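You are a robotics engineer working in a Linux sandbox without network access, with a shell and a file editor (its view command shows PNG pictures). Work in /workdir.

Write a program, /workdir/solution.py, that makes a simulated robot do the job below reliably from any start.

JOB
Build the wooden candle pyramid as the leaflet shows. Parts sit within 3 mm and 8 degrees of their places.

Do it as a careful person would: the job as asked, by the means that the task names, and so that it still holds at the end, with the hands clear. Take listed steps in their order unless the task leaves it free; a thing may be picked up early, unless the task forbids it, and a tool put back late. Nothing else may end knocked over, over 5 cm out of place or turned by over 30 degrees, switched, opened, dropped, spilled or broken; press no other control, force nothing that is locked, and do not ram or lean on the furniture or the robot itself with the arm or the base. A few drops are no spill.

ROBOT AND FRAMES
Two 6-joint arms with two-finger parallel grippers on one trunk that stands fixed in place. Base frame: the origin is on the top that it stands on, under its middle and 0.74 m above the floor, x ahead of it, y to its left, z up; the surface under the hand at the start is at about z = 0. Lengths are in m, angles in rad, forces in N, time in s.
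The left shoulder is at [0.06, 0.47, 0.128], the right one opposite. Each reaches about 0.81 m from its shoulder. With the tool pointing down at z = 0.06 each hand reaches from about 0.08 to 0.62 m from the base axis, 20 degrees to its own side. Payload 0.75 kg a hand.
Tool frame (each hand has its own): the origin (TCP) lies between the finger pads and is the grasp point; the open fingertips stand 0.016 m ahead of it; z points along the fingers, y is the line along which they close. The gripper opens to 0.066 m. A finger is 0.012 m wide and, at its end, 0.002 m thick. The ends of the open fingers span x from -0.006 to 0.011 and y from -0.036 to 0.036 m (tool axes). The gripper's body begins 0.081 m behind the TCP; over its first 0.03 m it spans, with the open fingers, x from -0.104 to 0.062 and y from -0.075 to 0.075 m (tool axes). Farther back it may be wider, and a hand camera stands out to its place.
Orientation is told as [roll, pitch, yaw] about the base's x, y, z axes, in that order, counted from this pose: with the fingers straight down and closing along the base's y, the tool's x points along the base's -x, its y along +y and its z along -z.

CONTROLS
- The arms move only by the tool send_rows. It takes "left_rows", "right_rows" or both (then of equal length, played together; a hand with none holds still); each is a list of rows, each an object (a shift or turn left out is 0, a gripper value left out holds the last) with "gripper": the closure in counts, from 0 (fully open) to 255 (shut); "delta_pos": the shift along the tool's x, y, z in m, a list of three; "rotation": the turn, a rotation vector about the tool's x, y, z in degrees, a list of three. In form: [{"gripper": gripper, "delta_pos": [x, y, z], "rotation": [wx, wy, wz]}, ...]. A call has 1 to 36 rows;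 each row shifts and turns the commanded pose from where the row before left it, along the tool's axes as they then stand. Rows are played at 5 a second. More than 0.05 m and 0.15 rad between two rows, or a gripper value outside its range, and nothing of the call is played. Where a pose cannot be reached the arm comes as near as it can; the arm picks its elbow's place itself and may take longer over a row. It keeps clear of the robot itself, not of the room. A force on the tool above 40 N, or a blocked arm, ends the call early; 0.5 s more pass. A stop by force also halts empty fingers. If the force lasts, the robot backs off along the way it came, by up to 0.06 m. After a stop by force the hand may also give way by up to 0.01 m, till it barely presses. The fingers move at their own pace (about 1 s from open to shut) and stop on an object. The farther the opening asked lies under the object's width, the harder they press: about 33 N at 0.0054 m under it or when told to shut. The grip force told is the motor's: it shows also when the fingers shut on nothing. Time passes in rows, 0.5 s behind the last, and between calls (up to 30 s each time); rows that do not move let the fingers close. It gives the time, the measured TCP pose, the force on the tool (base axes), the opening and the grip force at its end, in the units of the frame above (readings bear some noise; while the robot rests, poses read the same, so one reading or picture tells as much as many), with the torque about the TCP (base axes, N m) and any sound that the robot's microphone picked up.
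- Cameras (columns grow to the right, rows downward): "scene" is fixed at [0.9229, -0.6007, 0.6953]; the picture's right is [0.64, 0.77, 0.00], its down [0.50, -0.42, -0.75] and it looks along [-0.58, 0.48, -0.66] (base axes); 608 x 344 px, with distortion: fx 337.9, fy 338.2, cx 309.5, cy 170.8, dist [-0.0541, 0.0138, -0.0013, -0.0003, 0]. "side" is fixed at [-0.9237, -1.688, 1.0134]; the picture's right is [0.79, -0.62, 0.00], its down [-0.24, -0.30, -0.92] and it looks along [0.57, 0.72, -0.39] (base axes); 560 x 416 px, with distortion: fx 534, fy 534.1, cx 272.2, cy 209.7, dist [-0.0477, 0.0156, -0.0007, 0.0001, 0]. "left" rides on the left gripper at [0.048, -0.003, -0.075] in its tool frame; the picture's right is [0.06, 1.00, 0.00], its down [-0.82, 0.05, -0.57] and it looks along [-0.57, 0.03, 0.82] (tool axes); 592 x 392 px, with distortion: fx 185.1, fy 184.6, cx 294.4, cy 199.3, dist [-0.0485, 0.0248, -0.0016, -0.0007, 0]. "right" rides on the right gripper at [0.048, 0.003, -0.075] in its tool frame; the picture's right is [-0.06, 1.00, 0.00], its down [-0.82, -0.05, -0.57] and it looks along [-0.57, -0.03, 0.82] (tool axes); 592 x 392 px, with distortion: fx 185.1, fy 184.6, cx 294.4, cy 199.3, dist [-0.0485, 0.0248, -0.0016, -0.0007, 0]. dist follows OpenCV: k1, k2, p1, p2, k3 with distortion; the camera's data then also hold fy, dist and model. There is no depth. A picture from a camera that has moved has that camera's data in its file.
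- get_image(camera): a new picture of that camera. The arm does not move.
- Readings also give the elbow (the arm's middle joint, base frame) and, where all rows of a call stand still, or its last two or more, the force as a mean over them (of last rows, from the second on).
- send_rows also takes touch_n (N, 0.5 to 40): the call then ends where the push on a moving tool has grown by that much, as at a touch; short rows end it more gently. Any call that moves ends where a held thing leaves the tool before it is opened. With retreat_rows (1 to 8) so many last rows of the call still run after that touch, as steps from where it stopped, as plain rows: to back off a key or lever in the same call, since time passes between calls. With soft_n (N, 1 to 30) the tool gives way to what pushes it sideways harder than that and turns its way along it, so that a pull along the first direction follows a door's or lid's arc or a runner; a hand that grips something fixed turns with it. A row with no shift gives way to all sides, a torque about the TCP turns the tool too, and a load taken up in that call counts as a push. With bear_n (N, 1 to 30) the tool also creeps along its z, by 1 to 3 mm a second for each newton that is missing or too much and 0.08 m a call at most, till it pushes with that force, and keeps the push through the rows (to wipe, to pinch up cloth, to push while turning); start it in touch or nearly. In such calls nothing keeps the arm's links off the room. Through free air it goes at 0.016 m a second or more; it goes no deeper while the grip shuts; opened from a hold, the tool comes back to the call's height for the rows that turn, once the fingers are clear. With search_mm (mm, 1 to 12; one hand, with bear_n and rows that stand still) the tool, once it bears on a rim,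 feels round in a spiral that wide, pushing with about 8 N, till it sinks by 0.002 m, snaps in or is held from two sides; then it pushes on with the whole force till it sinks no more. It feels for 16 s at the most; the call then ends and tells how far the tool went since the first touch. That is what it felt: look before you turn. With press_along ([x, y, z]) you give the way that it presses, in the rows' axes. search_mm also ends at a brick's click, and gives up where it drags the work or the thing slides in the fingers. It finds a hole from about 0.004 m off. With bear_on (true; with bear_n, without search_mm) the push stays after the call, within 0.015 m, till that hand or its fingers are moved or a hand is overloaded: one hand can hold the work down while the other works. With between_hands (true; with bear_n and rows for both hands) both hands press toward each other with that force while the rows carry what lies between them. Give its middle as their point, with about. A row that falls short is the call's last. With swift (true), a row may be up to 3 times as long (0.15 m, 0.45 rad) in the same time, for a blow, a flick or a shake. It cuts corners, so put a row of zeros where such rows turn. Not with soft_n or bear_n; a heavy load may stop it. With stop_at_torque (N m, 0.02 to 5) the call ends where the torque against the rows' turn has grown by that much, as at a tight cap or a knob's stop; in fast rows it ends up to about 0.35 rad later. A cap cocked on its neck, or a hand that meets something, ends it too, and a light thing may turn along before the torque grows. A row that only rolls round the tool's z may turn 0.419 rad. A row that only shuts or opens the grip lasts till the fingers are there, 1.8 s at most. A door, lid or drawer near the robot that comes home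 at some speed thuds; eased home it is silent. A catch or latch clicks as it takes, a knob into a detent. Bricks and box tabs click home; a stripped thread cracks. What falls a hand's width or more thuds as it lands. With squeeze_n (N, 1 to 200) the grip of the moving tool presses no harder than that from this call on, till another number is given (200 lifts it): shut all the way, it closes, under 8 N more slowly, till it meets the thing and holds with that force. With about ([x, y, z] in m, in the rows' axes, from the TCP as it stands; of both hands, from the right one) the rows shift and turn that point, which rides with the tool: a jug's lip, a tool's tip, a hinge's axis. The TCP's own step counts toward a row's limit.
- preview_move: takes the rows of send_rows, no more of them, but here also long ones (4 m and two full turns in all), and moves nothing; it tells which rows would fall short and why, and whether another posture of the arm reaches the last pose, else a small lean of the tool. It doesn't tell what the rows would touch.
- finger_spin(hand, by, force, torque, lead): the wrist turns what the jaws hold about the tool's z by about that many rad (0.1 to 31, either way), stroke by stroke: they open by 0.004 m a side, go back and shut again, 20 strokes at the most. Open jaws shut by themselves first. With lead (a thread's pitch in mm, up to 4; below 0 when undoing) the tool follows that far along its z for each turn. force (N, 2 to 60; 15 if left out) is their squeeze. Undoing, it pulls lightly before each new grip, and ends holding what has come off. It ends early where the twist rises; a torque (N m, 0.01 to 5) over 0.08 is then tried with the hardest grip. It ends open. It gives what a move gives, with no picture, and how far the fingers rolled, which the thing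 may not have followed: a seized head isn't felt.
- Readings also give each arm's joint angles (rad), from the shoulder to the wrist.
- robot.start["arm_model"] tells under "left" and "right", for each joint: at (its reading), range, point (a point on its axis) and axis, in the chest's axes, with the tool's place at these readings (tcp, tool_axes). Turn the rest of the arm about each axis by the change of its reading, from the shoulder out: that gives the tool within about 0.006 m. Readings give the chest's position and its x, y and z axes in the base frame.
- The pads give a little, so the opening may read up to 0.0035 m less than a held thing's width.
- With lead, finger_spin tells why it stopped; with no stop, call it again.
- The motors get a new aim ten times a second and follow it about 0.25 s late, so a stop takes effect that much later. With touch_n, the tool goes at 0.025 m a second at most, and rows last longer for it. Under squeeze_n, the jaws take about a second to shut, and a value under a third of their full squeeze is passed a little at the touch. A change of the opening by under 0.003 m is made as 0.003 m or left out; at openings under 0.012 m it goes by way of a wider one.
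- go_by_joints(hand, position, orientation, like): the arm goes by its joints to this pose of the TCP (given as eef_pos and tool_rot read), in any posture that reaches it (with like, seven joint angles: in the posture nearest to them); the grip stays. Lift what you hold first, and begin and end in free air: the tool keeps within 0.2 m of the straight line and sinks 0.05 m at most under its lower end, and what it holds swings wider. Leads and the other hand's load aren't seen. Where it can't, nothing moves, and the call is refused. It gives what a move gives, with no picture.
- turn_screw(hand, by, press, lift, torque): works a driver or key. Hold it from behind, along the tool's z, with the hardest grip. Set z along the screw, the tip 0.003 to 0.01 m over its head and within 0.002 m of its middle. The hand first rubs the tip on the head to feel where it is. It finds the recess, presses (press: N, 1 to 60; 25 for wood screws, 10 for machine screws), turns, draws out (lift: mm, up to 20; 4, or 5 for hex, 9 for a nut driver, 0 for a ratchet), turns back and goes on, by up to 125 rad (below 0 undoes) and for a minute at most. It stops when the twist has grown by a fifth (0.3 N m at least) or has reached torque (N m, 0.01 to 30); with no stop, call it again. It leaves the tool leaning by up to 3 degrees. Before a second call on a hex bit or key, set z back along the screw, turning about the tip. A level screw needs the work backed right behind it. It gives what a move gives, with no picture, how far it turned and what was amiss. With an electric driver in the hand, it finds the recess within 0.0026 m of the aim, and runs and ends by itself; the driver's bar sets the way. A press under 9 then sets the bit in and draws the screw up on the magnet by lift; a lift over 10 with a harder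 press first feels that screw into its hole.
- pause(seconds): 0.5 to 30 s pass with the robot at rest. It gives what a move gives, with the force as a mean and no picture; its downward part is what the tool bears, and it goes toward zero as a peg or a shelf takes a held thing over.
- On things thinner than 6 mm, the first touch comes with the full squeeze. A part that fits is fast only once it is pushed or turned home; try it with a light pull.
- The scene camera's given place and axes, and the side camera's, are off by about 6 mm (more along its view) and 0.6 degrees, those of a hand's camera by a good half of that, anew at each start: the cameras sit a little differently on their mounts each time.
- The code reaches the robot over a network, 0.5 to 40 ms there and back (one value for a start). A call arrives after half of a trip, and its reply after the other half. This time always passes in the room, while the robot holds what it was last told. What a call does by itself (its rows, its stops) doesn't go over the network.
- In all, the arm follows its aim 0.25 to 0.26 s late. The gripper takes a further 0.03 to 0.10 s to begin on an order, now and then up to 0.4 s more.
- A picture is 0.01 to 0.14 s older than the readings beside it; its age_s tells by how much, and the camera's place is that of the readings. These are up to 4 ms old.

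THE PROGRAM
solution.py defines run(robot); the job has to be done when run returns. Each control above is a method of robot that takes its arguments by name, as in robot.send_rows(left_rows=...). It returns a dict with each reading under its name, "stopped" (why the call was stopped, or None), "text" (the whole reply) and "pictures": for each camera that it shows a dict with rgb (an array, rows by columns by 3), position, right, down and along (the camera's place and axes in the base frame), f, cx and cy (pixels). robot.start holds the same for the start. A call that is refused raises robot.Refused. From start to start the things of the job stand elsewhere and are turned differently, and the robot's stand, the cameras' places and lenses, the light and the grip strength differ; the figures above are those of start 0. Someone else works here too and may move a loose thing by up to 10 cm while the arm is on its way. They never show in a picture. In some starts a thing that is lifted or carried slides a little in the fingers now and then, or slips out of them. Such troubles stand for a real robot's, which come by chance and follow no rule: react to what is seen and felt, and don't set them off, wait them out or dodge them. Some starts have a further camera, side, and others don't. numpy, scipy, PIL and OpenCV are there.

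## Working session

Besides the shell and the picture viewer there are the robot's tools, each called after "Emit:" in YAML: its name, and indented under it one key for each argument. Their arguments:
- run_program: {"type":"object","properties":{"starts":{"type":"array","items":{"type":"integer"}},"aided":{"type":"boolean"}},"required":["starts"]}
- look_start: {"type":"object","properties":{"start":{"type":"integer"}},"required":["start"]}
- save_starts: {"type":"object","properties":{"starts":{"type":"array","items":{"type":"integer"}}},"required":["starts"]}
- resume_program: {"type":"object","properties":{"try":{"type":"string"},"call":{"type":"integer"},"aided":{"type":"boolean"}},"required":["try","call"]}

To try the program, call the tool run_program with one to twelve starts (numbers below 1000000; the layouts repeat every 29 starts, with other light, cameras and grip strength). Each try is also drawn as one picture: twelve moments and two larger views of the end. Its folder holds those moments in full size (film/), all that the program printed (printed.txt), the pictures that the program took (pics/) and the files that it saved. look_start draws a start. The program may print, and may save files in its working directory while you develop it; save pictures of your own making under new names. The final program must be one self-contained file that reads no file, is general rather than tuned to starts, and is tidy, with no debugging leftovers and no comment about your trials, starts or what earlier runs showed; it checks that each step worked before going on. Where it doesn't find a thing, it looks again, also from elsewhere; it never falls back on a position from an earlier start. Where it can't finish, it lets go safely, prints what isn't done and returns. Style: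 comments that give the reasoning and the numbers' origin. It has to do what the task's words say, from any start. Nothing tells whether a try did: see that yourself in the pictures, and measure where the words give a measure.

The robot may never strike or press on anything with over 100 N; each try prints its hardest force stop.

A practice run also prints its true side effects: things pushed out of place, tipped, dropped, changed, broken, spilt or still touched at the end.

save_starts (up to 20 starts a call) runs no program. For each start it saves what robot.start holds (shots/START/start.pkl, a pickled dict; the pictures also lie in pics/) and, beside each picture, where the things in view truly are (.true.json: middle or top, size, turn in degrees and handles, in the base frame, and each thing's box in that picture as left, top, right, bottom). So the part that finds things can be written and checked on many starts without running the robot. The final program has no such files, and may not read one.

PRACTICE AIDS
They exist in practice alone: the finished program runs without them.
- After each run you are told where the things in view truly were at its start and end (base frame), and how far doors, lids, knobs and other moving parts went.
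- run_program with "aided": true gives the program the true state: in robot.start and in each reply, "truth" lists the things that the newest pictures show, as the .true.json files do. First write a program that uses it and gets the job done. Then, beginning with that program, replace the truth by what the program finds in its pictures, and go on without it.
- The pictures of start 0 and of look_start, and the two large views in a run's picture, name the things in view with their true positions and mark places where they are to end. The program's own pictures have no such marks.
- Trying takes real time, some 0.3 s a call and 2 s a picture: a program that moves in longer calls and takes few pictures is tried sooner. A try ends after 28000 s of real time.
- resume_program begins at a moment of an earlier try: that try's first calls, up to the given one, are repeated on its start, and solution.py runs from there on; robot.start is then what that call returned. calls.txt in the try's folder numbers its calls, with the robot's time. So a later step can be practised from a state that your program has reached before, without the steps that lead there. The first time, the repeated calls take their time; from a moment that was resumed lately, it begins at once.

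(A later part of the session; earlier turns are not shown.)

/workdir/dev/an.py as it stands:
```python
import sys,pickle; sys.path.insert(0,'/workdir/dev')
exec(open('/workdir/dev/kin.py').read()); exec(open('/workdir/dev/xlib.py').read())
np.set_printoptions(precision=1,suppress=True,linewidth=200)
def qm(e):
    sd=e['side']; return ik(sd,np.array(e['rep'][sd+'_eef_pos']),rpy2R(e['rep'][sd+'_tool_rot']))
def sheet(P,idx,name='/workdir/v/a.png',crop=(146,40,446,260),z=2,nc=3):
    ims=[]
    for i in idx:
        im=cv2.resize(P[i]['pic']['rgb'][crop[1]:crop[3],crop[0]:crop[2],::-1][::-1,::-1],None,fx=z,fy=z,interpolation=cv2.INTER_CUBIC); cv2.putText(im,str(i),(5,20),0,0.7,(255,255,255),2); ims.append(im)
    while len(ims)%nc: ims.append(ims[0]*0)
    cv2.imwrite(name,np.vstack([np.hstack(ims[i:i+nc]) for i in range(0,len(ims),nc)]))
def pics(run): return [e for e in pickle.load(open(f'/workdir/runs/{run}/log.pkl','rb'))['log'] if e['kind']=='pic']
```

View /workdir/v/a.png

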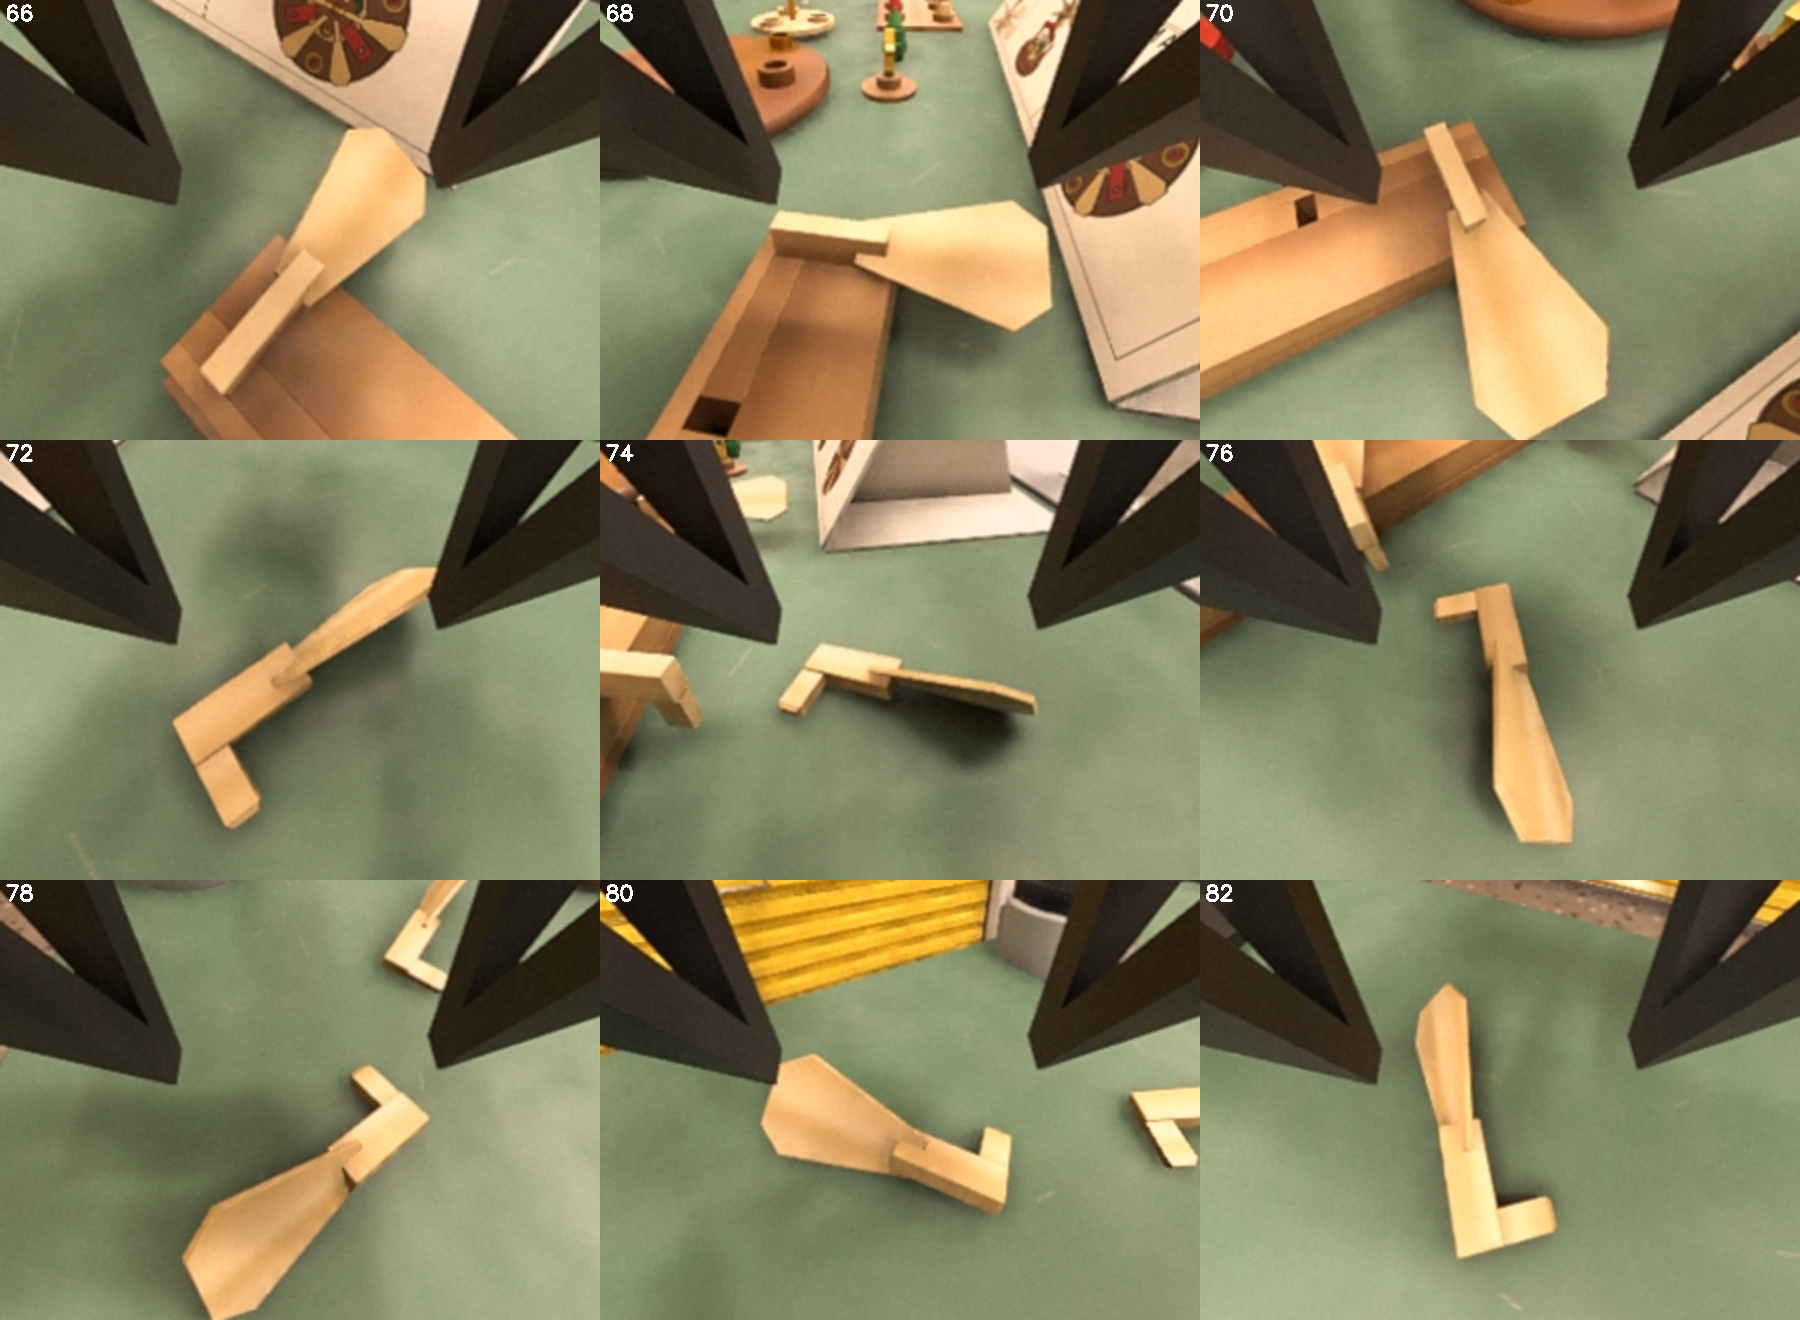

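View /workdir/v/b.png

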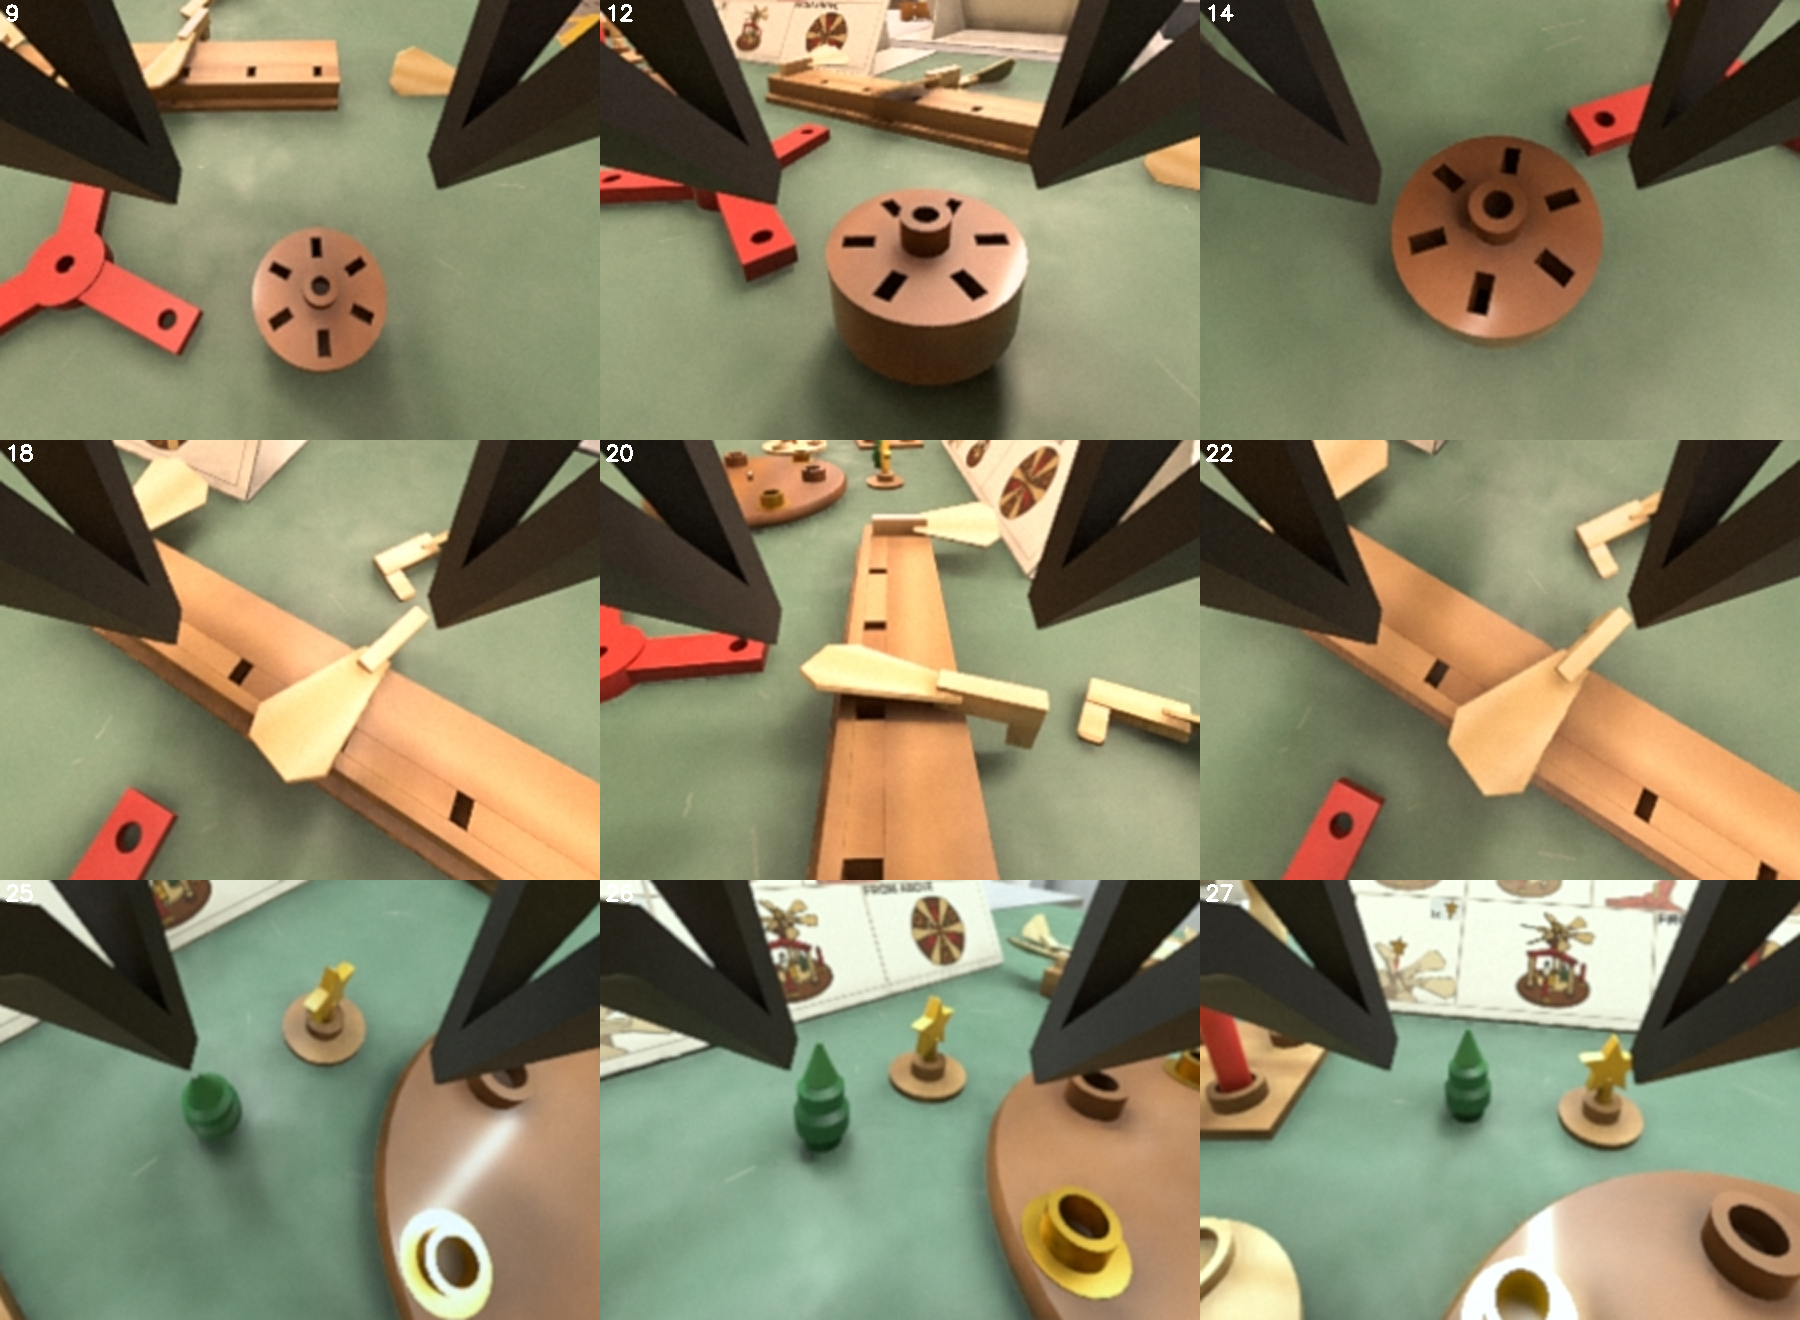

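```bash
cd /workdir && cat dev/ba.py; echo ------; cat dev/m6.py; echo -----; cat dev/m5.py; echo ----; cat dev/scene17.py; cat dev/par.json
```

```text
exec(open('/workdir/dev/an.py').read()); exec(open('/workdir/dev/geom.py').read()); exec(open('/workdir/dev/pmodels.py').read())
from scipy.spatial import cKDTree
import json
if os.path.exists('/workdir/dev/par.json'):
    for k,v in json.load(open('/workdir/dev/par.json')).items(): PAR[k].update({a:b for a,b in v.items() if a in PAR[k]})
SH={}
def rebuild():
    for n in PAR: SH[n]=build(n,PAR[n])
    SH['finger2']=build('finger2',PAR['finger'])
    V=np.array([(23,5,-36),(-19,5,-36),(23,24,-36),(-19,24,-36),(24,5,-85),(-19,5,-85),(24,45,-85),(-19,45,-85),(24,42,-48),(-19,42,-48)])
    SH['root']=Shape([],[V]); SH['root2']=Shape([],[V*[1,-1,1]])
rebuild()
def visible(pic,items,k):
    n,T=items[k]; eye=inv(T)[:3,3]; sh=SH[n]
    P,Tn,ok,out=sh.edges(eye); idx=np.flatnonzero(ok); Pc=apply(T,P[idx]); uv=pic.project(Pc)
    m=pic.inside(Pc,uv); idx,Pc,uv=idx[m],Pc[m],uv[m]
    t=unit(pic.project(Pc+1e-4*Tn[idx]@T[:3,:3].T)-uv); nrm=np.c_[-t[:,1],t[:,0]]
    vis=np.ones(len(idx),bool)
    for j,(n2,T2) in enumerate(items):
        I=inv(T2); vis[vis]&=~SH[n2].hides(I[:3,3],apply(I,Pc[vis]))
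        if j!=k and n2[:4] in('fing','root'):
            for sg in(-1,1):
                off=np.c_[nrm*sg*3/185*Pc[:,2:],np.zeros(len(Pc))]
                if n[:4]!='fing' or n2[:4]=='root': vis[vis]&=~SH[n2].hides(I[:3,3],apply(I,(Pc+off)[vis]))
    return dict(idx=idx[vis],P=P[idx[vis]],uv=uv[vis],n=nrm[vis],out=out[idx[vis]],z=Pc[vis,2])
def crowd(V):
    uv=np.vstack([v['uv'] for v in V]); n=np.vstack([v['n'] for v in V]); z=np.concatenate([v['z'] for v in V]); w=np.ones(len(uv))
    if len(uv)>1:
        i,j=cKDTree(uv).query_pairs(3.6,output_type='ndarray').T; d=uv[j]-uv[i]
        for a,b in((i,j),(j,i)):
            dn=np.abs((d*n[a]).sum(1)); bad=(dn>0.7)&(dn<2.6)&(np.abs((n[a]*n[b]).sum(1))>0.8); w[a[bad]]=0.15
    k=0
    for v in V: v['w']=w[k:k+len(v['uv'])]; k+=len(v['uv'])
def dproj(pic,Pc,n):
    return np.stack([((pic.project(Pc+1e-5*e)-pic.project(Pc-1e-5*e))*n).sum(1)/2e-5 for e in np.eye(3)],1)
def match(off,st,r,sig):
    d=off-r[:,None]; s=st**2/(st**2+12**2); sc=s*st**0.3/(1+(d/sig)**2)**2; k=sc.argmax(1); a=np.arange(len(k))
    return d[a,k],s[a,k]/(1+(d[a,k]/sig)**2)**2
def draw(pic,items,z=3,crop=None):
    im=cv2.resize(pic.rgb[:,:,::-1],None,fx=z,fy=z,interpolation=cv2.INTER_CUBIC)
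    for k,(n,T) in enumerate(items):
        if n[:4]=='root': continue
        v=visible(pic,items,k)
        for u in v['uv']: cv2.circle(im,tuple(np.round(((u+.5)*z-.5)*4).astype(int)),4,(255,0,0),-1,cv2.LINE_AA,2)
    if crop: im=im[crop[1]*z:crop[3]*z,crop[0]*z:crop[2]*z]
    return im[::-1,::-1].copy()
def step(T,d): return pose(T[:3,3]+d[:3],rot(d[3:])@T[:3,:3])
def coarse(pic,items,use,rng=22):
    V=[visible(pic,items,k) for k in use]; uv=np.vstack([v['uv'] for v in V]); n=np.vstack([v['n'] for v in V])
    if len(uv)<10: return np.zeros(3)
    Pc=np.vstack([apply(items[k][1],v['P']) for k,v in zip(use,V)]); s=max(1,len(uv)//400); Pc,n=Pc[::s],n[::s]
    b=cv2.GaussianBlur(pic.img,(0,0),1.3); gx,gy=cv2.Sobel(b,-1,1,0)/8,cv2.Sobel(b,-1,0,1)/8
    G=np.dstack([(gx*gx).sum(2),(gx*gy).sum(2),(gy*gy).sum(2)]); G=G/(G[...,0]+G[...,2]+60)[...,None]; G=np.dstack([G[...,0]-G[...,2],2*G[...,1]])
    c2=np.c_[n[:,0]**2-n[:,1]**2,2*n[:,0]*n[:,1]]; best=(-9,None)
    A=np.array([(a,b_,c) for a in np.arange(-rng,rng+1,2)/185 for b_ in np.arange(-rng,rng+1,2)/185 for c in np.radians(np.arange(-4.5,4.6,1.5))])
    Rs=Rot.from_rotvec(A).as_matrix(); U=pic.project(np.einsum('kij,nj->kni',Rs,Pc)).astype(np.float32)
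    sc=(cv2.remap(G,U[...,0],U[...,1],cv2.INTER_LINEAR)*c2).sum((1,2))
    return A[sc.argmax()]
import scipy.sparse as sp, scipy.sparse.linalg as spl
class View:
    def __init__(s,e,bodies,key=''):
        s.e=e; s.pic=Picture(e['pic']); s.side=e['cam']; s.bodies=bodies; s.key=key
        s.tool=pose(e['rep'][s.side+'_eef_pos'],rpy2R(e['rep'][s.side+'_tool_rot'])); s.gap=e['rep'][s.side+'_finger_gap']
        s.C=s.pic.told.copy(); s.C0=s.C.copy(); s.good=1
    def items(s,C=None):
        C=s.C if C is None else C; M=inv(MOUNT[s.key+s.side]) if s.key+s.side in MOUNT else inv(s.pic.told)@s.tool
        F=[(n+k,M@pose([0,sg*s.gap/2,0])) for n in('finger','root') for k,sg in(('',1),('2',-1))]
        return [(b[0],inv(C)@b[1]) for b in s.bodies]+F
    def use(s,items,maxd=0.45): return [k for k in range(len(s.bodies)) if np.linalg.norm(items[k][1][:3,3])<maxd and items[k][1][2,3]>-0.05]
MOUNT={}
def fit_view(v,C,sched=((12,6),(10,4),(6,2.5),(4,1.5),(3,1.0)),W=None):
    W=np.diag(np.r_[[1/0.008**2]*3,[1/0.06**2]*3]) if W is None else W
    for reach,sig in sched:
        items=v.items(C); U=v.use(items); V=[visible(v.pic,items,k) for k in U]
        if not V or sum(len(x['uv']) for x in V)<10: return C,0
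        crowd(V); X=np.vstack([apply(v.bodies[k][1],x['P']) for k,x in zip(U,V)]); uv,n,w0=[np.concatenate([x[k] for x in V]) for k in('uv','n','w')]
        off,st=v.pic.peaks(uv,n,reach)
        for it in range(4):
            Pc=apply(inv(C),X); r=((v.pic.project(Pc)-uv)*n).sum(1); d,w=match(off,st,r,sig); w=w*w0
            g=dproj(v.pic,Pc,n)@C[:3,:3].T; J=-np.c_[g,np.cross(X-C[:3,3],g)]
            e=np.r_[C[:3,3]-v.C0[:3,3],rotvec(C[:3,:3]@v.C0[:3,:3].T)]
            C=step(C,np.linalg.solve(J.T@(J*w[:,None])/sig**2+W,J.T@(w*d)/sig**2-W@e))
    return C,w.sum()/w0.sum()
def bundle(views,free,sig,reach,shape_sig=1.0,fixed=()):
    bodies={id(b):b for v in views for b in v.bodies}; bi={k:6*len(views)+6*i for i,k in enumerate(bodies)}
    N=6*len(views)+6*len(bodies); pi={}
    for n in free:
        for a in PAR[n]:
            if (n,a) not in fixed: pi[n,a]=N; N+=1
    PSH={k:build(k[0],PS({**PAR[k[0]],k[1]:PAR[k[0]][k[1]]+0.02}),SH[k[0]].counts) for k in pi}
    Hm=np.zeros((N,N)); b=np.zeros(N); stats={}
    for iv,v in enumerate(views):
        items=v.items(); U=v.use(items); V=[visible(v.pic,items,k) for k in U]
        if V: crowd(V)
        v.info=np.zeros((6,6)); tw=t0=0
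        for k,x in zip(U,V):
            if len(x['uv'])<3: continue
            n,T=items[k]; B=v.bodies[k]; off,st=v.pic.peaks(x['uv'],x['n'],reach); d,w=match(off,st,np.zeros(len(off)),sig); w=w*x['w']; tw+=w.sum(); t0+=x['w'].sum()
            stats.setdefault(n,[]).append((w.sum(),x['w'].sum(),(w*d*d).sum()))
            Pc=apply(T,x['P']); X=apply(B[1],x['P']); gc=dproj(v.pic,Pc,x['n']); g=gc@v.C[:3,:3].T
            cols=[-np.c_[g,np.cross(X-v.C[:3,3],g)],np.c_[g,np.cross(X-B[1][:3,3],g)]]; ix=list(range(6*iv,6*iv+6))+list(range(bi[id(B)],bi[id(B)]+6))
            eye=inv(T)[:3,3]
            for key in pi:
                if key[0]==n:
                    E=PSH[key].edges(eye)[0]; E0=SH[n].edges(eye)[0]
                    if len(E)!=len(E0): continue
                    dP=(E[x['idx']]-x['P'])/0.02; dP[np.linalg.norm(dP,axis=1)>0.02]=0
                    cols.append(((dP@T[:3,:3].T)*gc).sum(1)[:,None]); ix.append(pi[key])
            J=np.hstack(cols); A=J.T@(J*w[:,None])/sig**2; Hm[np.ix_(ix,ix)]+=A; b[ix]+=J.T@(w*d)/sig**2; v.info+=A[:6,:6]
        v.good=tw/max(t0,1); s=slice(6*iv,6*iv+6); W=np.diag(np.r_[[1/v.ps[0]**2]*3,[1/v.ps[1]**2]*3])
        Hm[s,s]+=W; b[s]-=W@np.r_[v.C[:3,3]-v.C0[:3,3],rotvec(v.C[:3,:3]@v.C0[:3,:3].T)]
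    for k,B in bodies.items():
        if len(B)<3: B.append(B[1].copy())
        if len(B)<4: B.append([4e-4,4e-4,2e-5,1e-4,1e-4,0.02] if B[0] not in('rail','vane','star','holder','pillar','candle') else [0.01,0.01,2e-5,1e-4,1e-4,0.2] if B[0] in('rail','holder') else [4e-4,4e-4,2e-5,0.01,0.01,0.02] if B[0] in('pillar','candle') else [0.01,0.01,0.003,0.1,0.1,0.2])
        s=slice(bi[k],bi[k]+6); W=np.diag(1/np.array(B[3])**2); Hm[s,s]+=W; b[s]-=W@np.r_[B[1][:3,3]-B[2][:3,3],rotvec(B[1][:3,:3]@B[2][:3,:3].T)]
    for k,i in pi.items(): Hm[i,i]+=1/shape_sig**2
    d=np.linalg.solve(Hm,b)
    for iv,v in enumerate(views): v.C=step(v.C,d[6*iv:6*iv+6])
    for k,B in bodies.items(): B[1]=step(B[1],d[bi[k]:bi[k]+6])
    for k,i in pi.items(): PAR[k[0]][k[1]]=float(PAR[k[0]][k[1]]+np.clip(d[i],-2,2))
    rebuild()
    return {n:(round(float(np.sum(s,0)[0]/np.sum(s,0)[1]),2),round(float(np.sqrt(np.sum(s,0)[2]/np.sum(s,0)[0])),2)) for n,s in stats.items()}
def savepar(): json.dump(PAR,open('/workdir/dev/par.json','w'))
def showpar(*ns):
    for n in ns: print(n,' '.join(f'{a}={b:.2f}' for a,b in PAR[n].items()))
def fit_fingers(views,free=False):
    key=views[0].key+views[0].side; v=views[0]
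    M=MOUNT.get(key,inv(v.tool)@v.pic.told); M0=inv(v.tool)@v.pic.told
    for sig in (4,3,2,1.5,1,1,0.7,0.7):
        keys=[a for a in PAR['finger'] if a not in('oy','ty','ty0','tz','ax')] if free else []; N=6+len(keys); Hm=np.zeros((N,N)); b=np.zeros(N)
        for v in views:
            items=[('finger',inv(M)@pose([0,v.gap/2,0])),('finger2',inv(M)@pose([0,-v.gap/2,0]))]
            for k in(0,1):
                x=visible(v.pic,items,k); m=x['out']&(x['P'][:,2]>-0.03); x={a:c[m] for a,c in x.items()}
                if not m.any(): continue
                n,T=items[k]; off,st=v.pic.peaks(x['uv'],x['n'],8); d,w=match(off,st,np.zeros(len(off)),sig)
                Pc=apply(T,x['P']); gc=dproj(v.pic,Pc,x['n']); g=gc@M[:3,:3].T; X=apply(M,Pc); cols=[-np.c_[g,np.cross(X-M[:3,3],g)]]
                for a in keys:
                    E=build(n,PS({**PAR['finger'],a:PAR['finger'][a]+0.001}),SH[n].counts).edges(inv(T)[:3,3])[0]
                    cols.append(((((E[x['idx']]-x['P'])/0.001)@T[:3,:3].T)*gc).sum(1)[:,None])
                J=np.hstack(cols); Hm+=J.T@(J*w[:,None])/sig**2; b+=J.T@(w*d)/sig**2
        W=np.diag(np.r_[[1/0.002**2]*3,[1/0.005**2]*3,[1.]*len(keys)]); Hm+=W; b[:6]-=W[:6,:6]@np.r_[M[:3,3]-M0[:3,3],rotvec(M[:3,:3]@M0[:3,:3].T)]
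        dd=np.linalg.solve(Hm,b); M=step(M,dd[:6])
        for a,x in zip(keys,dd[6:]): PAR['finger'][a]+=float(x)
        if free: rebuild()
    MOUNT[key]=M
    return np.r_[(M[:3,3]-M0[:3,3])*1e3,np.degrees(rotvec(M[:3,:3]@M0[:3,:3].T))],np.sqrt((w*d*d).sum()/w.sum())
------
exec(open('/workdir/dev/an.py').read())
def grav(sd,q):
    p,R,o,ax=fk(sd,q,True); g=np.array([0,0,-9.81])
    m=[(0.8,(o[1]+o[2])/2,1),(0.75,(o[2]+o[3])/2,2),(0.9,o[3]+R[:,2]*0.09+R[:,0]*0.005,5)]
    return np.array([sum(mm*np.cross(c-o[j],g)@ax[j] for mm,c,top in m if top>=j) for j in range(6)])
for run in('009_start0','009_start17','009_start8'):
  L=pickle.load(open(f'/workdir/runs/{run}/log.pkl','rb'))['log']
  for sd in('left','right'):
    E=[e for e in L if e['side']==sd and e['tag']=='step']
    D=np.array([qm(e)-e['q'] for e in E])*1e3; S=np.array([e['dir'] for e in E]); T=np.array([grav(sd,e['q']) for e in E])
    o=[]
    for j in range(6):
        A=np.c_[np.ones(len(D)),-S[:,j]]
        if j in(1,2,4): A=np.c_[A,T[:,j]-T[:,j].mean(),-S[:,j]*(T[:,j]-T[:,j].mean())]
        x=np.linalg.lstsq(A,D[:,j],rcond=None)[0]; o.append(f'{x} s{(A@x-D[:,j]).std():.1f}')
    print(run[4:],sd,' '.join(o))
    if run=='009_start0':
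      print(T.mean(0),T.std(0))
      for e in L:
        if e['side']==sd and e['tag'] in('sync','hold1','hold8','pause') and sd=='left': print('   ',e['tag'],(qm(e)-e['q'])*1e3,(np.array(e['rep'][sd+'_eef_pos'])-fk(sd,e['q'])[0])*1e3,e['rep'][sd+'_ft_force'])
-----
exec(open('/workdir/dev/ba.py').read())
from scipy.optimize import least_squares
D=pickle.load(open('dev/D17.pkl','rb')); Cs,Bn,M=pickle.load(open('dev/C17c.pkl','rb'))
np.set_printoptions(precision=1,linewidth=220)
def grav(sd,q):
    p,R,o,ax=fk(sd,q,True); g=np.array([0,0,-9.81])
    m=[(0.8,(o[1]+o[2])/2,1),(0.75,(o[2]+o[3])/2,2),(0.9,o[3]+R[:,2]*0.09+R[:,0]*0.005,5)]
    return np.array([sum(mm*np.cross(c-o[j],g)@ax[j] for mm,c,top in m if top>=j) for j in range(6)])
def model(x,d,terms):
    sd,q=d[0],d[1]; k=0; dq=np.zeros(6); Bo=np.eye(4); Mo=M['a'+sd]; tau=grav(sd,q); pr=[]; Tl=np.eye(4)
    for t in terms:
        if t=='off': dq=dq+x[k:k+6]; n=6; s=0.05
        if t=='grav': dq=dq+x[k:k+6]*tau; n=6; s=0.02
        if t=='dir': dq=dq+x[k:k+6]*np.clip((d[4]-d[5])/0.03,-1,1); n=6; s=0.01
        if t=='gsign': dq=dq+x[k:k+6]*np.tanh(tau/0.1); n=6; s=0.01
        if t=='gain': dq=dq+x[k:k+6]*(q-[0,0.2,1.6,0,1.2,0]); n=6; s=0.02
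        if t=='sin': dq=dq+x[k:k+6]*np.sin(q)+x[k+6:k+12]*np.cos(q); n=12; s=0.02
        if t=='base': Bo=pose(x[k:k+3],rot(x[k+3:k+6])); n=6; s=0.01
        if t=='bpos': Bo=pose(x[k:k+3]); n=3; s=0.01
        if t=='mount': Mo=step(Mo,x[k:k+6]); n=6; s=0.01
        pr+=list(x[k:k+n]/s); k+=n
    return Bo@pose(*fk(sd,q+dq))@Mo,np.array(pr)
NP=dict(off=6,grav=6,dir=6,gsign=6,gain=6,sin=12,base=6,bpos=3,mount=6)
for sd in('left','right'):
  S=[d for i,d in enumerate(D) if d[0]==sd and i not in(48,58,46,44)]
  Ws=[np.linalg.cholesky(np.linalg.inv(np.linalg.inv(d[3]/4+np.eye(6))+np.diag([2e-4**2]*3+[1e-3**2]*3))).T for d in S]
  def err(x,terms):
    E=[]
    for d in S:
        C,pr=model(x,d,terms); E.append(np.r_[d[2][:3,3]-C[:3,3],rotvec(d[2][:3,:3]@C[:3,:3].T)])
    return np.array(E),pr
  for terms in (['off','bpos'],['off','bpos','mount'],['off','base','mount'],['off','bpos','mount','grav'],['off','bpos','mount','dir'],['off','bpos','mount','gain'],['off','bpos','mount','gsign'],['off','bpos','mount','grav','dir'],['off','bpos','mount','grav','gsign'],['off','base','mount','grav','dir','gsign','sin']):
    def f(x):
        E,pr=err(x,terms); return np.r_[np.concatenate([W@e for W,e in zip(Ws,E)]),pr]
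    r=least_squares(f,np.zeros(sum(NP[t] for t in terms)),x_scale=0.01); E,_=err(r.x,terms)
    tip=np.array([e[:3]+np.cross(e[3:],d[2][:3,2]*0.13) for e,d in zip(E,S)])
    print(sd,terms,'chi',round(np.sqrt(2*r.cost/6/len(S)),2),'tip mm',tip.std(0)*1e3,'rot',E[:,3:].std(0)*1e3); print('     ',r.x*1e3)
----
def Z(x,y,z,deg): return pose([x,y,z],rz(np.radians(deg)))
def scene_from_truth(T):
    B=[]; pil=[t for t in T if 'pillar' in t['name']]; can=[t for t in T if 'candle' in t['name']]
    for t in T:
        n=t['name'].split()[-1]; x,y,z=t['centre']; a=t['yaw']
        if n=='base': B.append([n,Z(x,y,0,a+90)])
        elif n=='turntable': B.append([n,Z(x,y,0,a-90)])
        elif n=='yoke': B.append([n,Z(x,y,0,a+90)@pose([-0.0157,0,0])])
        elif n=='hub': B.append([n,Z(x,y,0,a+90)])
        elif n in('pillar','candle'): B.append([n,Z(x,y,0.008,0)])
        elif n!='vane': B.append([n,Z(x,y,0,0)])
    c=np.mean([t['centre'] for t in pil+can],0); B.append(['rack',Z(c[0],c[1],0,pil[0]['yaw']+90)])
    return B
{"base": {"R": 103, "R0": 100.65416411623652, "Rt": 99.9676603127413, "z1": 12.354016805005383, "z2": 12.361268587964691, "h": 18.174411090439335, "sr": 68.02854227578761, "so": 12.861084297429421, "si": 8.035919311074043, "sh": 30.93874148297281, "cr": 83.05024945305132, "do": 16.005655929809656, "dh": 19.047822595071455, "co": 10.173471463155916, "ci": 7.020761522846274, "ch": 30.065556616461656, "pr": 2.5024328280567003, "ph": 25.588964498363083}, "turntable": {"R": 46, "z0": 9.997887849883952, "h": 16.238635712425026, "rr": 30.004978828016473, "ro": 12.419353794604563, "ri": 9.116630142821728, "rh": 22.07154918999029, "hx": 4.048246165236193, "H": 150}, "rack": {"w": 51.685505800921064, "l": 84.69566333936754, "h": 8, "ro": 12.715611832019599, "ri": 8.81596014021868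, "rh": 17.725832411268453, "co": 12.781226903717382, "ci": 8.634211277290412, "ch": 17.84521652476914}, "pillar": {"r0": 9.195713905203531, "z0": 8.903488519567423, "r1": 7.841839194983534, "z1": 15.841998566613547, "r2": 7.215777558112236, "z2": 23.65935628920948, "r3": 6.4667558546743305, "z3": 35.60498690934168, "r4": 7.697371365681716, "z4": 48.01856273885383, "r5": 7.8760279394049695, "z5": 85.02674656356942, "r6": 6.087394272631983, "z6": 92.23983017697746, "r7": 7.946667404987952, "z7": 99.69996682952466, "z8": 108.61897596478293, "tr": 3.781856812351044, "H": 122}, "candle": {"r": 6.687327831030661, "z0": 63.241777980833234, "r1": 3.5177349709433403, "z1": 68.03934695620494, "H": 70, "r2": 1.5771349496752165}, "tree": {"r0": 8.038646339727306, "z0": 8.99998178352877, "r1": 11.630948731705805, "z1": 9.614855144944611, "r2": 11.926830780666602, "z2": 18.121914849230606, "r3": 9.655321014482155, "z3": 22.90418405730297, "r4": 10.058984960821682, "z4": 30.183813499077083, "r5": 8.263740326363282, "z5": 32.79090146835434, "H": 52}, "snowman": {"r0": 8.554067900221069, "z0": 8.184297620373561, "r1": 7.173793297319507, "z1": 9.97119662172076, "r2": 11.16827248869334, "z2": 15.490883182937434, "r3": 11.626982634255018, "z3": 16.130589642065356, "r4": 11.581093999939242, "z4": 24.41661627594988, "r5": 7.075212129294263, "z5": 30.633652132526414, "r6": 8.468154806387968, "z6": 34.175402580195346, "r7": 8.778775057168597, "z7": 43.604588525460734, "r8": 8.921971701226457, "z8": 44.12647650765069, "r9": 5.34381513377386, "H": 52}, "bell": {"r0": 7.906615051294374, "z0": 7.999997785132044, "r1": 11.726571693623391, "z1": 9.925595268478178, "r2": 12.08635037528592, "z2": 12.49981846633582, "r3": 9.505766874731853, "z3": 19.329068919816816, "r4": 9.3913142334231, "z4": 33.592341788807886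, "r5": 7.121753944965379, "z5": 39.343074489827444, "r6": 2.905686511699247, "z6": 41.66046079813698, "r7": 3.9723294442886465, "z7": 45.64229200583526, "H": 48}, "yoke": {"R": 20.98502508465366, "H": 14, "h": 11.5053027486415, "w": 10.853884474847716, "L": 81.09239934654462, "hr": 68.23401618238063, "r": 4.735762892189072, "rc": 4.918966924383362}, "hub": {"R": 31, "z0": 14, "h": 40, "br": 8.5, "bi": 4.3, "H": 48, "s0": 16, "s1": 26.5, "sw": 2.7}, "vane": {"px": 4.5, "py": 2.2, "pz": 16, "x0": -4.5, "x1": 34, "w": 3, "h": 12, "b0": 27, "bw0": 7, "b1": 77, "bw1": 19, "b2": 85.5, "bw2": 10, "bt": 1.2, "tw": -38, "bz": 6}, "rail": {"x0": -11, "x1": 37, "L": 140, "h": 26, "px0": -14, "px1": 37, "ph": 8, "pL": 140, "sx": 5.3, "sy": 2.8}, "holder": {"R": 22, "h": 4, "ro": 8.5, "ri": 4.5, "H": 12}, "star": {"sr": 3.6, "cz": 30, "R": 16, "r": 7.5, "t": 3}, "finger": {"ax": 10, "bx": 0.5521132032907968, "tz": 15.5, "ey": 6.0, "ex": 20.19049164235794, "ez": -33.618669145246905, "fx": -24.41104591312995, "fy": 6.785654361200743, "fz": -58.03265092724864, "oy": 21, "ty": 2, "ty0": 0}}
```

```bash
cd /workdir && cat dev/geom.py | head -150; cat dev/xlib.py | head -60; cat dev/kin.py
```

```text
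import numpy as np, cv2
from scipy.spatial import ConvexHull
from scipy.spatial.transform import Rotation

def rotvec(R): return cv2.Rodrigues(np.ascontiguousarray(R))[0].ravel() if np.trace(R)<2.99 else 0.5*np.array([R[2,1]-R[1,2],R[0,2]-R[2,0],R[1,0]-R[0,1]])/np.sinc(np.arccos(min(1,(np.trace(R)-1)/2))/np.pi)
def rot(v): return cv2.Rodrigues(np.asarray(v,float))[0]
def pose(p=(0,0,0),R=np.eye(3)):
    T=np.eye(4); T[:3,:3]=R; T[:3,3]=p; return T
def inv(T): return pose(-T[:3,:3].T@T[:3,3],T[:3,:3].T)
def apply(T,P): return P@T[:3,:3].T+T[:3,3]
def unit(v): return v/np.maximum(np.linalg.norm(v,axis=-1,keepdims=True),1e-12)

class Shape:
    def __init__(s,lathes=(),hulls=(),step=2.5,counts=None):
        s.counts=[]; 
        def count(n):
            n=int(n) if counts is None else counts[len(s.counts)]
            s.counts.append(n); return n
        P,T,N1,N2,segs,sil=[],[],[],[],[],[]
        for (x,y),prof in lathes:
            prof=np.array(prof,float); d=np.diff(prof,axis=0); L=np.linalg.norm(d,axis=1)
            nrm=np.c_[d[:,1],-d[:,0]]/L[:,None]
            for i,(r,z) in enumerate(prof):
                n=count(0 if r<0.3 else np.clip(2*np.pi*r/step,16,110))
                if n==0: continue
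                a=(np.arange(n)+0.5*(i%2))*2*np.pi/n; c,sn=np.cos(a),np.sin(a)
                P.append(np.c_[x+r*c,y+r*sn,np.full(n,z)]); T.append(np.c_[-sn,c,0*c])
                n1=nrm[i-1] if i else np.array([0,1.]); n2=nrm[i] if i<len(nrm) else np.array([0,1.])
                for N,m in((N1,n1),(N2,n2)): N.append(np.c_[m[0]*c,m[0]*sn,np.full(n,m[1])])
            for i in range(len(d)):
                segs.append([x,y,*prof[i],*prof[i+1]])
                n=count(0 if nrm[i,0]<0.05 else max(1,round(L[i]/step)))
                for t in (np.arange(n)+0.5)/max(n,1):
                    for side in(-1,1): sil.append([x,y,*(prof[i]+t*d[i]),*nrm[i],side])
        s.planes=[]; s.corners=[]
        for V in hulls:
            V=np.array(V,float); eq=ConvexHull(V).equations
            keep=[i for i in range(len(eq)) if not any(np.allclose(eq[i],eq[j],atol=2e-3) for j in range(i))]
            eq=eq[keep]; s.planes.append(eq*[1,1,1,1e-3]); s.corners.append(V*1e-3)
            on=np.abs(V@eq[:,:3].T+eq[:,3])<2e-2
            for i in range(len(V)):
                for j in range(i):
                    f=np.flatnonzero(on[i]&on[j])
                    if len(f)<2: continue
                    n=count(max(1,round(np.linalg.norm(V[i]-V[j])/step))); t=(np.arange(n)[:,None]+0.5)/n
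                    P.append(V[j]+t*(V[i]-V[j])); T.append(np.tile(unit(V[i]-V[j]),(n,1)))
                    N1.append(np.tile(eq[f[0],:3],(n,1))); N2.append(np.tile(eq[f[1],:3],(n,1)))
        s.P,s.T,s.N1,s.N2=np.vstack(P)*1e-3,np.vstack(T),np.vstack(N1),np.vstack(N2)
        s.crease=(s.N1*s.N2).sum(1)<0.72
        s.segs=np.array(segs).reshape(-1,6)*1e-3
        s.sil=np.array(sil).reshape(-1,7)*[1e-3,1e-3,1e-3,1e-3,1,1,1]
        s.mid=(s.P.min(0)+s.P.max(0))/2; s.radius=np.linalg.norm(s.P-s.mid,axis=1).max()+2e-3
    def edges(s,eye):
        v=eye-s.P; f1=(v*s.N1).sum(1)>0; f2=(v*s.N2).sum(1)>0
        outline=f1!=f2; ok=outline|(s.crease&f1&f2)
        x,y,r,z,nr,nz,side=s.sil.T
        rho=np.hypot(eye[0]-x,eye[1]-y); c=(nr*r-nz*(eye[2]-z))/(nr*rho+1e-12)
        a=np.arctan2(eye[1]-y,eye[0]-x)+side*np.arccos(np.clip(c,-1,1)); ca,sa=np.cos(a),np.sin(a)
        return (np.vstack([s.P,np.c_[x+r*ca,y+r*sa,z]]),np.vstack([s.T,np.c_[-nz*ca,-nz*sa,nr]]),
                np.r_[ok,np.abs(c)<1],np.r_[outline,np.ones(len(c),bool)])
    def hides(s,eye,P,margin=8e-4):
        D=P-eye; L=np.linalg.norm(D,axis=1); D=D/L[:,None]; m=s.mid-eye; along=D@m
        near=np.flatnonzero((m@m-along**2<s.radius**2)&(along-s.radius<L)); out=np.zeros(len(P),bool)
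        if not len(near): return out
        D,L=D[near],L[near]-margin; hit=np.zeros(len(near),bool)
        if len(s.segs):
            x,y,r0,z0,r1,z1=s.segs.T; ox,oy=eye[0]-x,eye[1]-y; dx,dy,dz=D[:,:1],D[:,1:2],D[:,2:]
            flat=np.abs(z1-z0)<1e-6; k=(r1-r0)/np.where(flat,1,z1-z0); re=r0+k*(eye[2]-z0)
            with np.errstate(all='ignore'):
                t=(z0[flat]-eye[2])/dz; r=np.hypot(ox[flat]+t*dx,oy[flat]+t*dy)
                hit|=((t>0)&(t<L[:,None])&((r-r0[flat])*(r-r1[flat])<0)).any(1)
                c=~flat; a=dx*dx+dy*dy-(k[c]*dz)**2; b=ox[c]*dx+oy[c]*dy-re[c]*k[c]*dz
                root=np.sqrt(b*b-a*(ox[c]**2+oy[c]**2-re[c]**2))
                for t in((-b-root)/a,(-b+root)/a):
                    z=eye[2]+t*dz; hit|=((t>0)&(t<L[:,None])&((z-z0[c])*(z-z1[c])<0)).any(1)
        for eq in s.planes:
            den=D@eq[:,:3].T; num=-(eq[:,:3]@eye+eq[:,3])-2e-5
            with np.errstate(all='ignore'): t=num/den
            t0=np.where(den<0,t,0).max(1); t1=np.where(den>=0,t,9).min(1)
            hit|=(t0<t1)&(t0<L)&(t1>0)
        out[near]=hit; return out

class Picture:
    def __init__(s,d):
        s.rgb=d['rgb']; s.f=np.array([d['f'],d.get('fy',d['f'])]); s.c=np.array([d['cx'],d['cy']]); s.dist=np.array(d.get('dist',[0]*5),float)
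        u,_,vt=np.linalg.svd(np.array([d['right'],d['down'],d['along']]).T); s.told=pose(d['position'],u@vt)
        s.img=np.asarray(s.rgb,np.float32); s.h,s.w=s.img.shape[:2]
    def project(s,P):
        n=P[...,:2]/np.maximum(P[...,2:],1e-4); x,y=n[...,0],n[...,1]; r2=x*x+y*y; k1,k2,p1,p2,k3=s.dist
        g=1+np.minimum(r2,4)*(k1+np.minimum(r2,4)*k2)
        return np.stack([x*g+2*p1*x*y+p2*(r2+2*x*x),y*g+p1*(r2+2*y*y)+2*p2*x*y],-1)*s.f+s.c
    def rays(s,uv):
        K=np.array([[s.f[0],0,s.c[0]],[0,s.f[1],s.c[1]],[0,0,1]])
        n=cv2.undistortPointsIter(np.array(uv,float).reshape(-1,1,2),K,s.dist,None,None,(3,30,1e-6)).reshape(-1,2)
        return unit(np.c_[n,np.ones(len(n))])
    def inside(s,P,uv,border=4,rmax=1.35):
        return (P[:,2]>0.02)&(np.hypot(P[:,0],P[:,1])<rmax*P[:,2])&(uv[:,0]>border)&(uv[:,0]<s.w-1-border)&(uv[:,1]>border)&(uv[:,1]<s.h-1-border)
    def sample(s,uv,img=None):
        uv=uv.astype(np.float32)
        return cv2.remap(s.img if img is None else img,uv[...,0],uv[...,1],cv2.INTER_CUBIC,borderMode=cv2.BORDER_REPLICATE)
    def peaks(s,uv,n,reach,keep=4):
        o=np.arange(-reach-1.5,reach+1.51,0.5); t=np.c_[-n[:,1],n[:,0]]
        line=uv[:,None]+o[None,:,None]*n[:,None]
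        prof=sum(s.sample(line+k*t[:,None]) for k in(-1.0,0,1.0))/3
        g=prof[:,2:]-prof[:,:-2]; g=np.sqrt((g*g).sum(2)/3)
        a,b,c=g[:,:-2],g[:,1:-1],g[:,2:]
        strength=np.where((b>a)&(b>=c),b,0); at=o[2:-2]+0.25*(a-c)/np.minimum(a-2*b+c,-1e-6)
        order=np.argsort(-strength,axis=1)[:,:keep]
        return np.take_along_axis(at,order,1),np.take_along_axis(strength,order,1)
import pickle, time, os, sys, cv2
from scipy.spatial.transform import Rotation as Rot
R0=np.diag([-1.,1,-1])
def rpy2R(r): return Rot.from_euler('xyz',r).as_matrix()@R0
def R2rpy(R): return Rot.from_matrix(R@R0).as_euler('xyz')
def rvec(R): return Rot.from_matrix(R).as_rotvec()
LOG=[]
class H:
    def __init__(s,robot,side):
        s.r=robot; s.side=side; s.last=robot.start
        s.p,s.R=s.meas(); s.q=ik(side,s.p,s.R)
    def meas(s):
        return np.array(s.last[s.side+'_eef_pos']),rpy2R(s.last[s.side+'_tool_rot'])
    def rows(s,qs,grip=None):
        rows=[]
        for q in qs:
            p1,R1=fk(s.side,q); n=1
            while True:
                P=[fk(s.side,s.q+(q-s.q)*i/n) for i in range(n+1)]
                if all(np.linalg.norm(a[0]-b[0])<0.048 and np.linalg.norm(rvec(a[1].T@b[1]))<0.145 for a,b in zip(P,P[1:])): break
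                n+=1
            for a,b in zip(P,P[1:]):
                row=dict(delta_pos=(a[1].T@(b[0]-a[0])).tolist(),rotation=np.degrees(rvec(a[1].T@b[1])).tolist())
                if grip is not None: row['gripper']=grip
                rows.append(row)
            s.q=np.array(q)
        s.p,s.R=fk(s.side,s.q)
        return rows
    def goq(s,qs,grip=None,tag='',**kw):
        rows=s.rows(qs,grip)
        for i in range(0,len(rows),36):
            s.last=s.r.send_rows(**{s.side+'_rows':rows[i:i+36]},**kw)
        LOG.append(dict(kind='move',side=s.side,tag=tag,q=s.q.copy(),qs=qs,rep={k:v for k,v in s.last.items() if k not in('pictures','truth')}))
        m=s.meas()[0]
        if s.last['stopped'] or np.linalg.norm(m-s.p)>0.03: print(s.side,tag,s.p.round(3),m,s.last['stopped'],[l for l in s.last['text'].split('\n') if not any(l.startswith(k) for k in('left_','right_','clock','chest'))])
        return s.last
    def ok(s,p,R):
        q=ik(s.side,np.array(p,float),R)
        if q is None or abs(q[5])>2.95 or q[2]<0.3 or q[2]>2.9 or q[1]>1.15 or q[1]<-1.7 or q[4]>2.1 or q[4]<0.25 or abs(q[3])>2.5: return None
        return q
    def go(s,p,R,**kw):
        return s.goq([ik(s.side,np.array(p,float),R)],**kw)
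    def pic(s,name=None,tag=''):
        name=name or s.side
        r=s.r.get_image(camera=name)
        LOG.append(dict(kind='pic',side=s.side,cam=name,tag=tag,pic=r['pictures'][name],truth=r.get('truth'),rep={k:v for k,v in s.last.items() if k not in('pictures','truth')}))
        return r
    def view(s,target,yaw,pitch,dist,off=0.3,roll=0):
        R=rz(yaw)@rpy2R([roll,-pitch,0])
        ray=np.array([-np.sin(off),0,np.cos(off)])
        return np.array(target)-R@(np.array([0.048,0,-0.075])+dist*ray),R
def save(robot):
    pickle.dump(dict(start=robot.start,log=LOG),open('log.pkl','wb'))
import numpy as np
SIDE={'left':1.0,'right':-1.0}
def rx(a): c,s=np.cos(a),np.sin(a); return np.array([[1,0,0],[0,c,-s],[0,s,c]])
def ry(a): c,s=np.cos(a),np.sin(a); return np.array([[c,0,s],[0,1,0],[-s,0,c]])
def rz(a): c,s=np.cos(a),np.sin(a); return np.array([[c,-s,0],[s,c,0],[0,0,1]])
UP=np.array([0.05955,0,0.3]); FORE=0.3; HAND=0.1997
def fk(side,q,full=False):
    sh=np.array([0.06,0.47*SIDE[side],0.128])
    R1=rz(q[0]); R2=R1@ry(q[1]); el=sh+R2@UP; R3=R2@ry(q[2]); w=el+R3[:,2]*FORE
    R4=R3@rz(q[3]); R5=R4@ry(q[4]); R6=R5@rz(q[5]); p=w+R6[:,2]*HAND
    if full: return p,R6,np.array([sh,sh,el,w,w,w]),np.array([R1[:,2],R2[:,1],R3[:,1],R4[:,2],R5[:,1],R6[:,2]])
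    return p,R6
def ik(side,p,R):
    sh=np.array([0.06,0.47*SIDE[side],0.128])
    w=p-R[:,2]*HAND-sh
    h=np.arctan2(w[1],w[0]); r=np.hypot(w[0],w[1]); d=np.hypot(r,w[2]); a=np.linalg.norm(UP); off=np.arctan2(UP[0],UP[2])
    c=(d*d-a*a-FORE**2)/(2*a*FORE)
    if abs(c)>1: return None
    e=np.arccos(c); q2=np.arctan2(r,w[2])-np.arctan2(FORE*np.sin(e),a+FORE*c)-off; q3=e+off
    M=(rz(h)@ry(q2+q3)).T@R
    return np.array([h,q2,q3,np.arctan2(M[1,2],M[0,2]),np.arccos(np.clip(M[2,2],-1,1)),np.arctan2(M[2,1],-M[2,0])])
def read_q(side,rep):
    q=np.array(rep[side+'_joint angles'])[[0,1,3,4,5,6]]
    return q*np.array([-1,1,1,-1,1,-1]) if side=='left' else q
```

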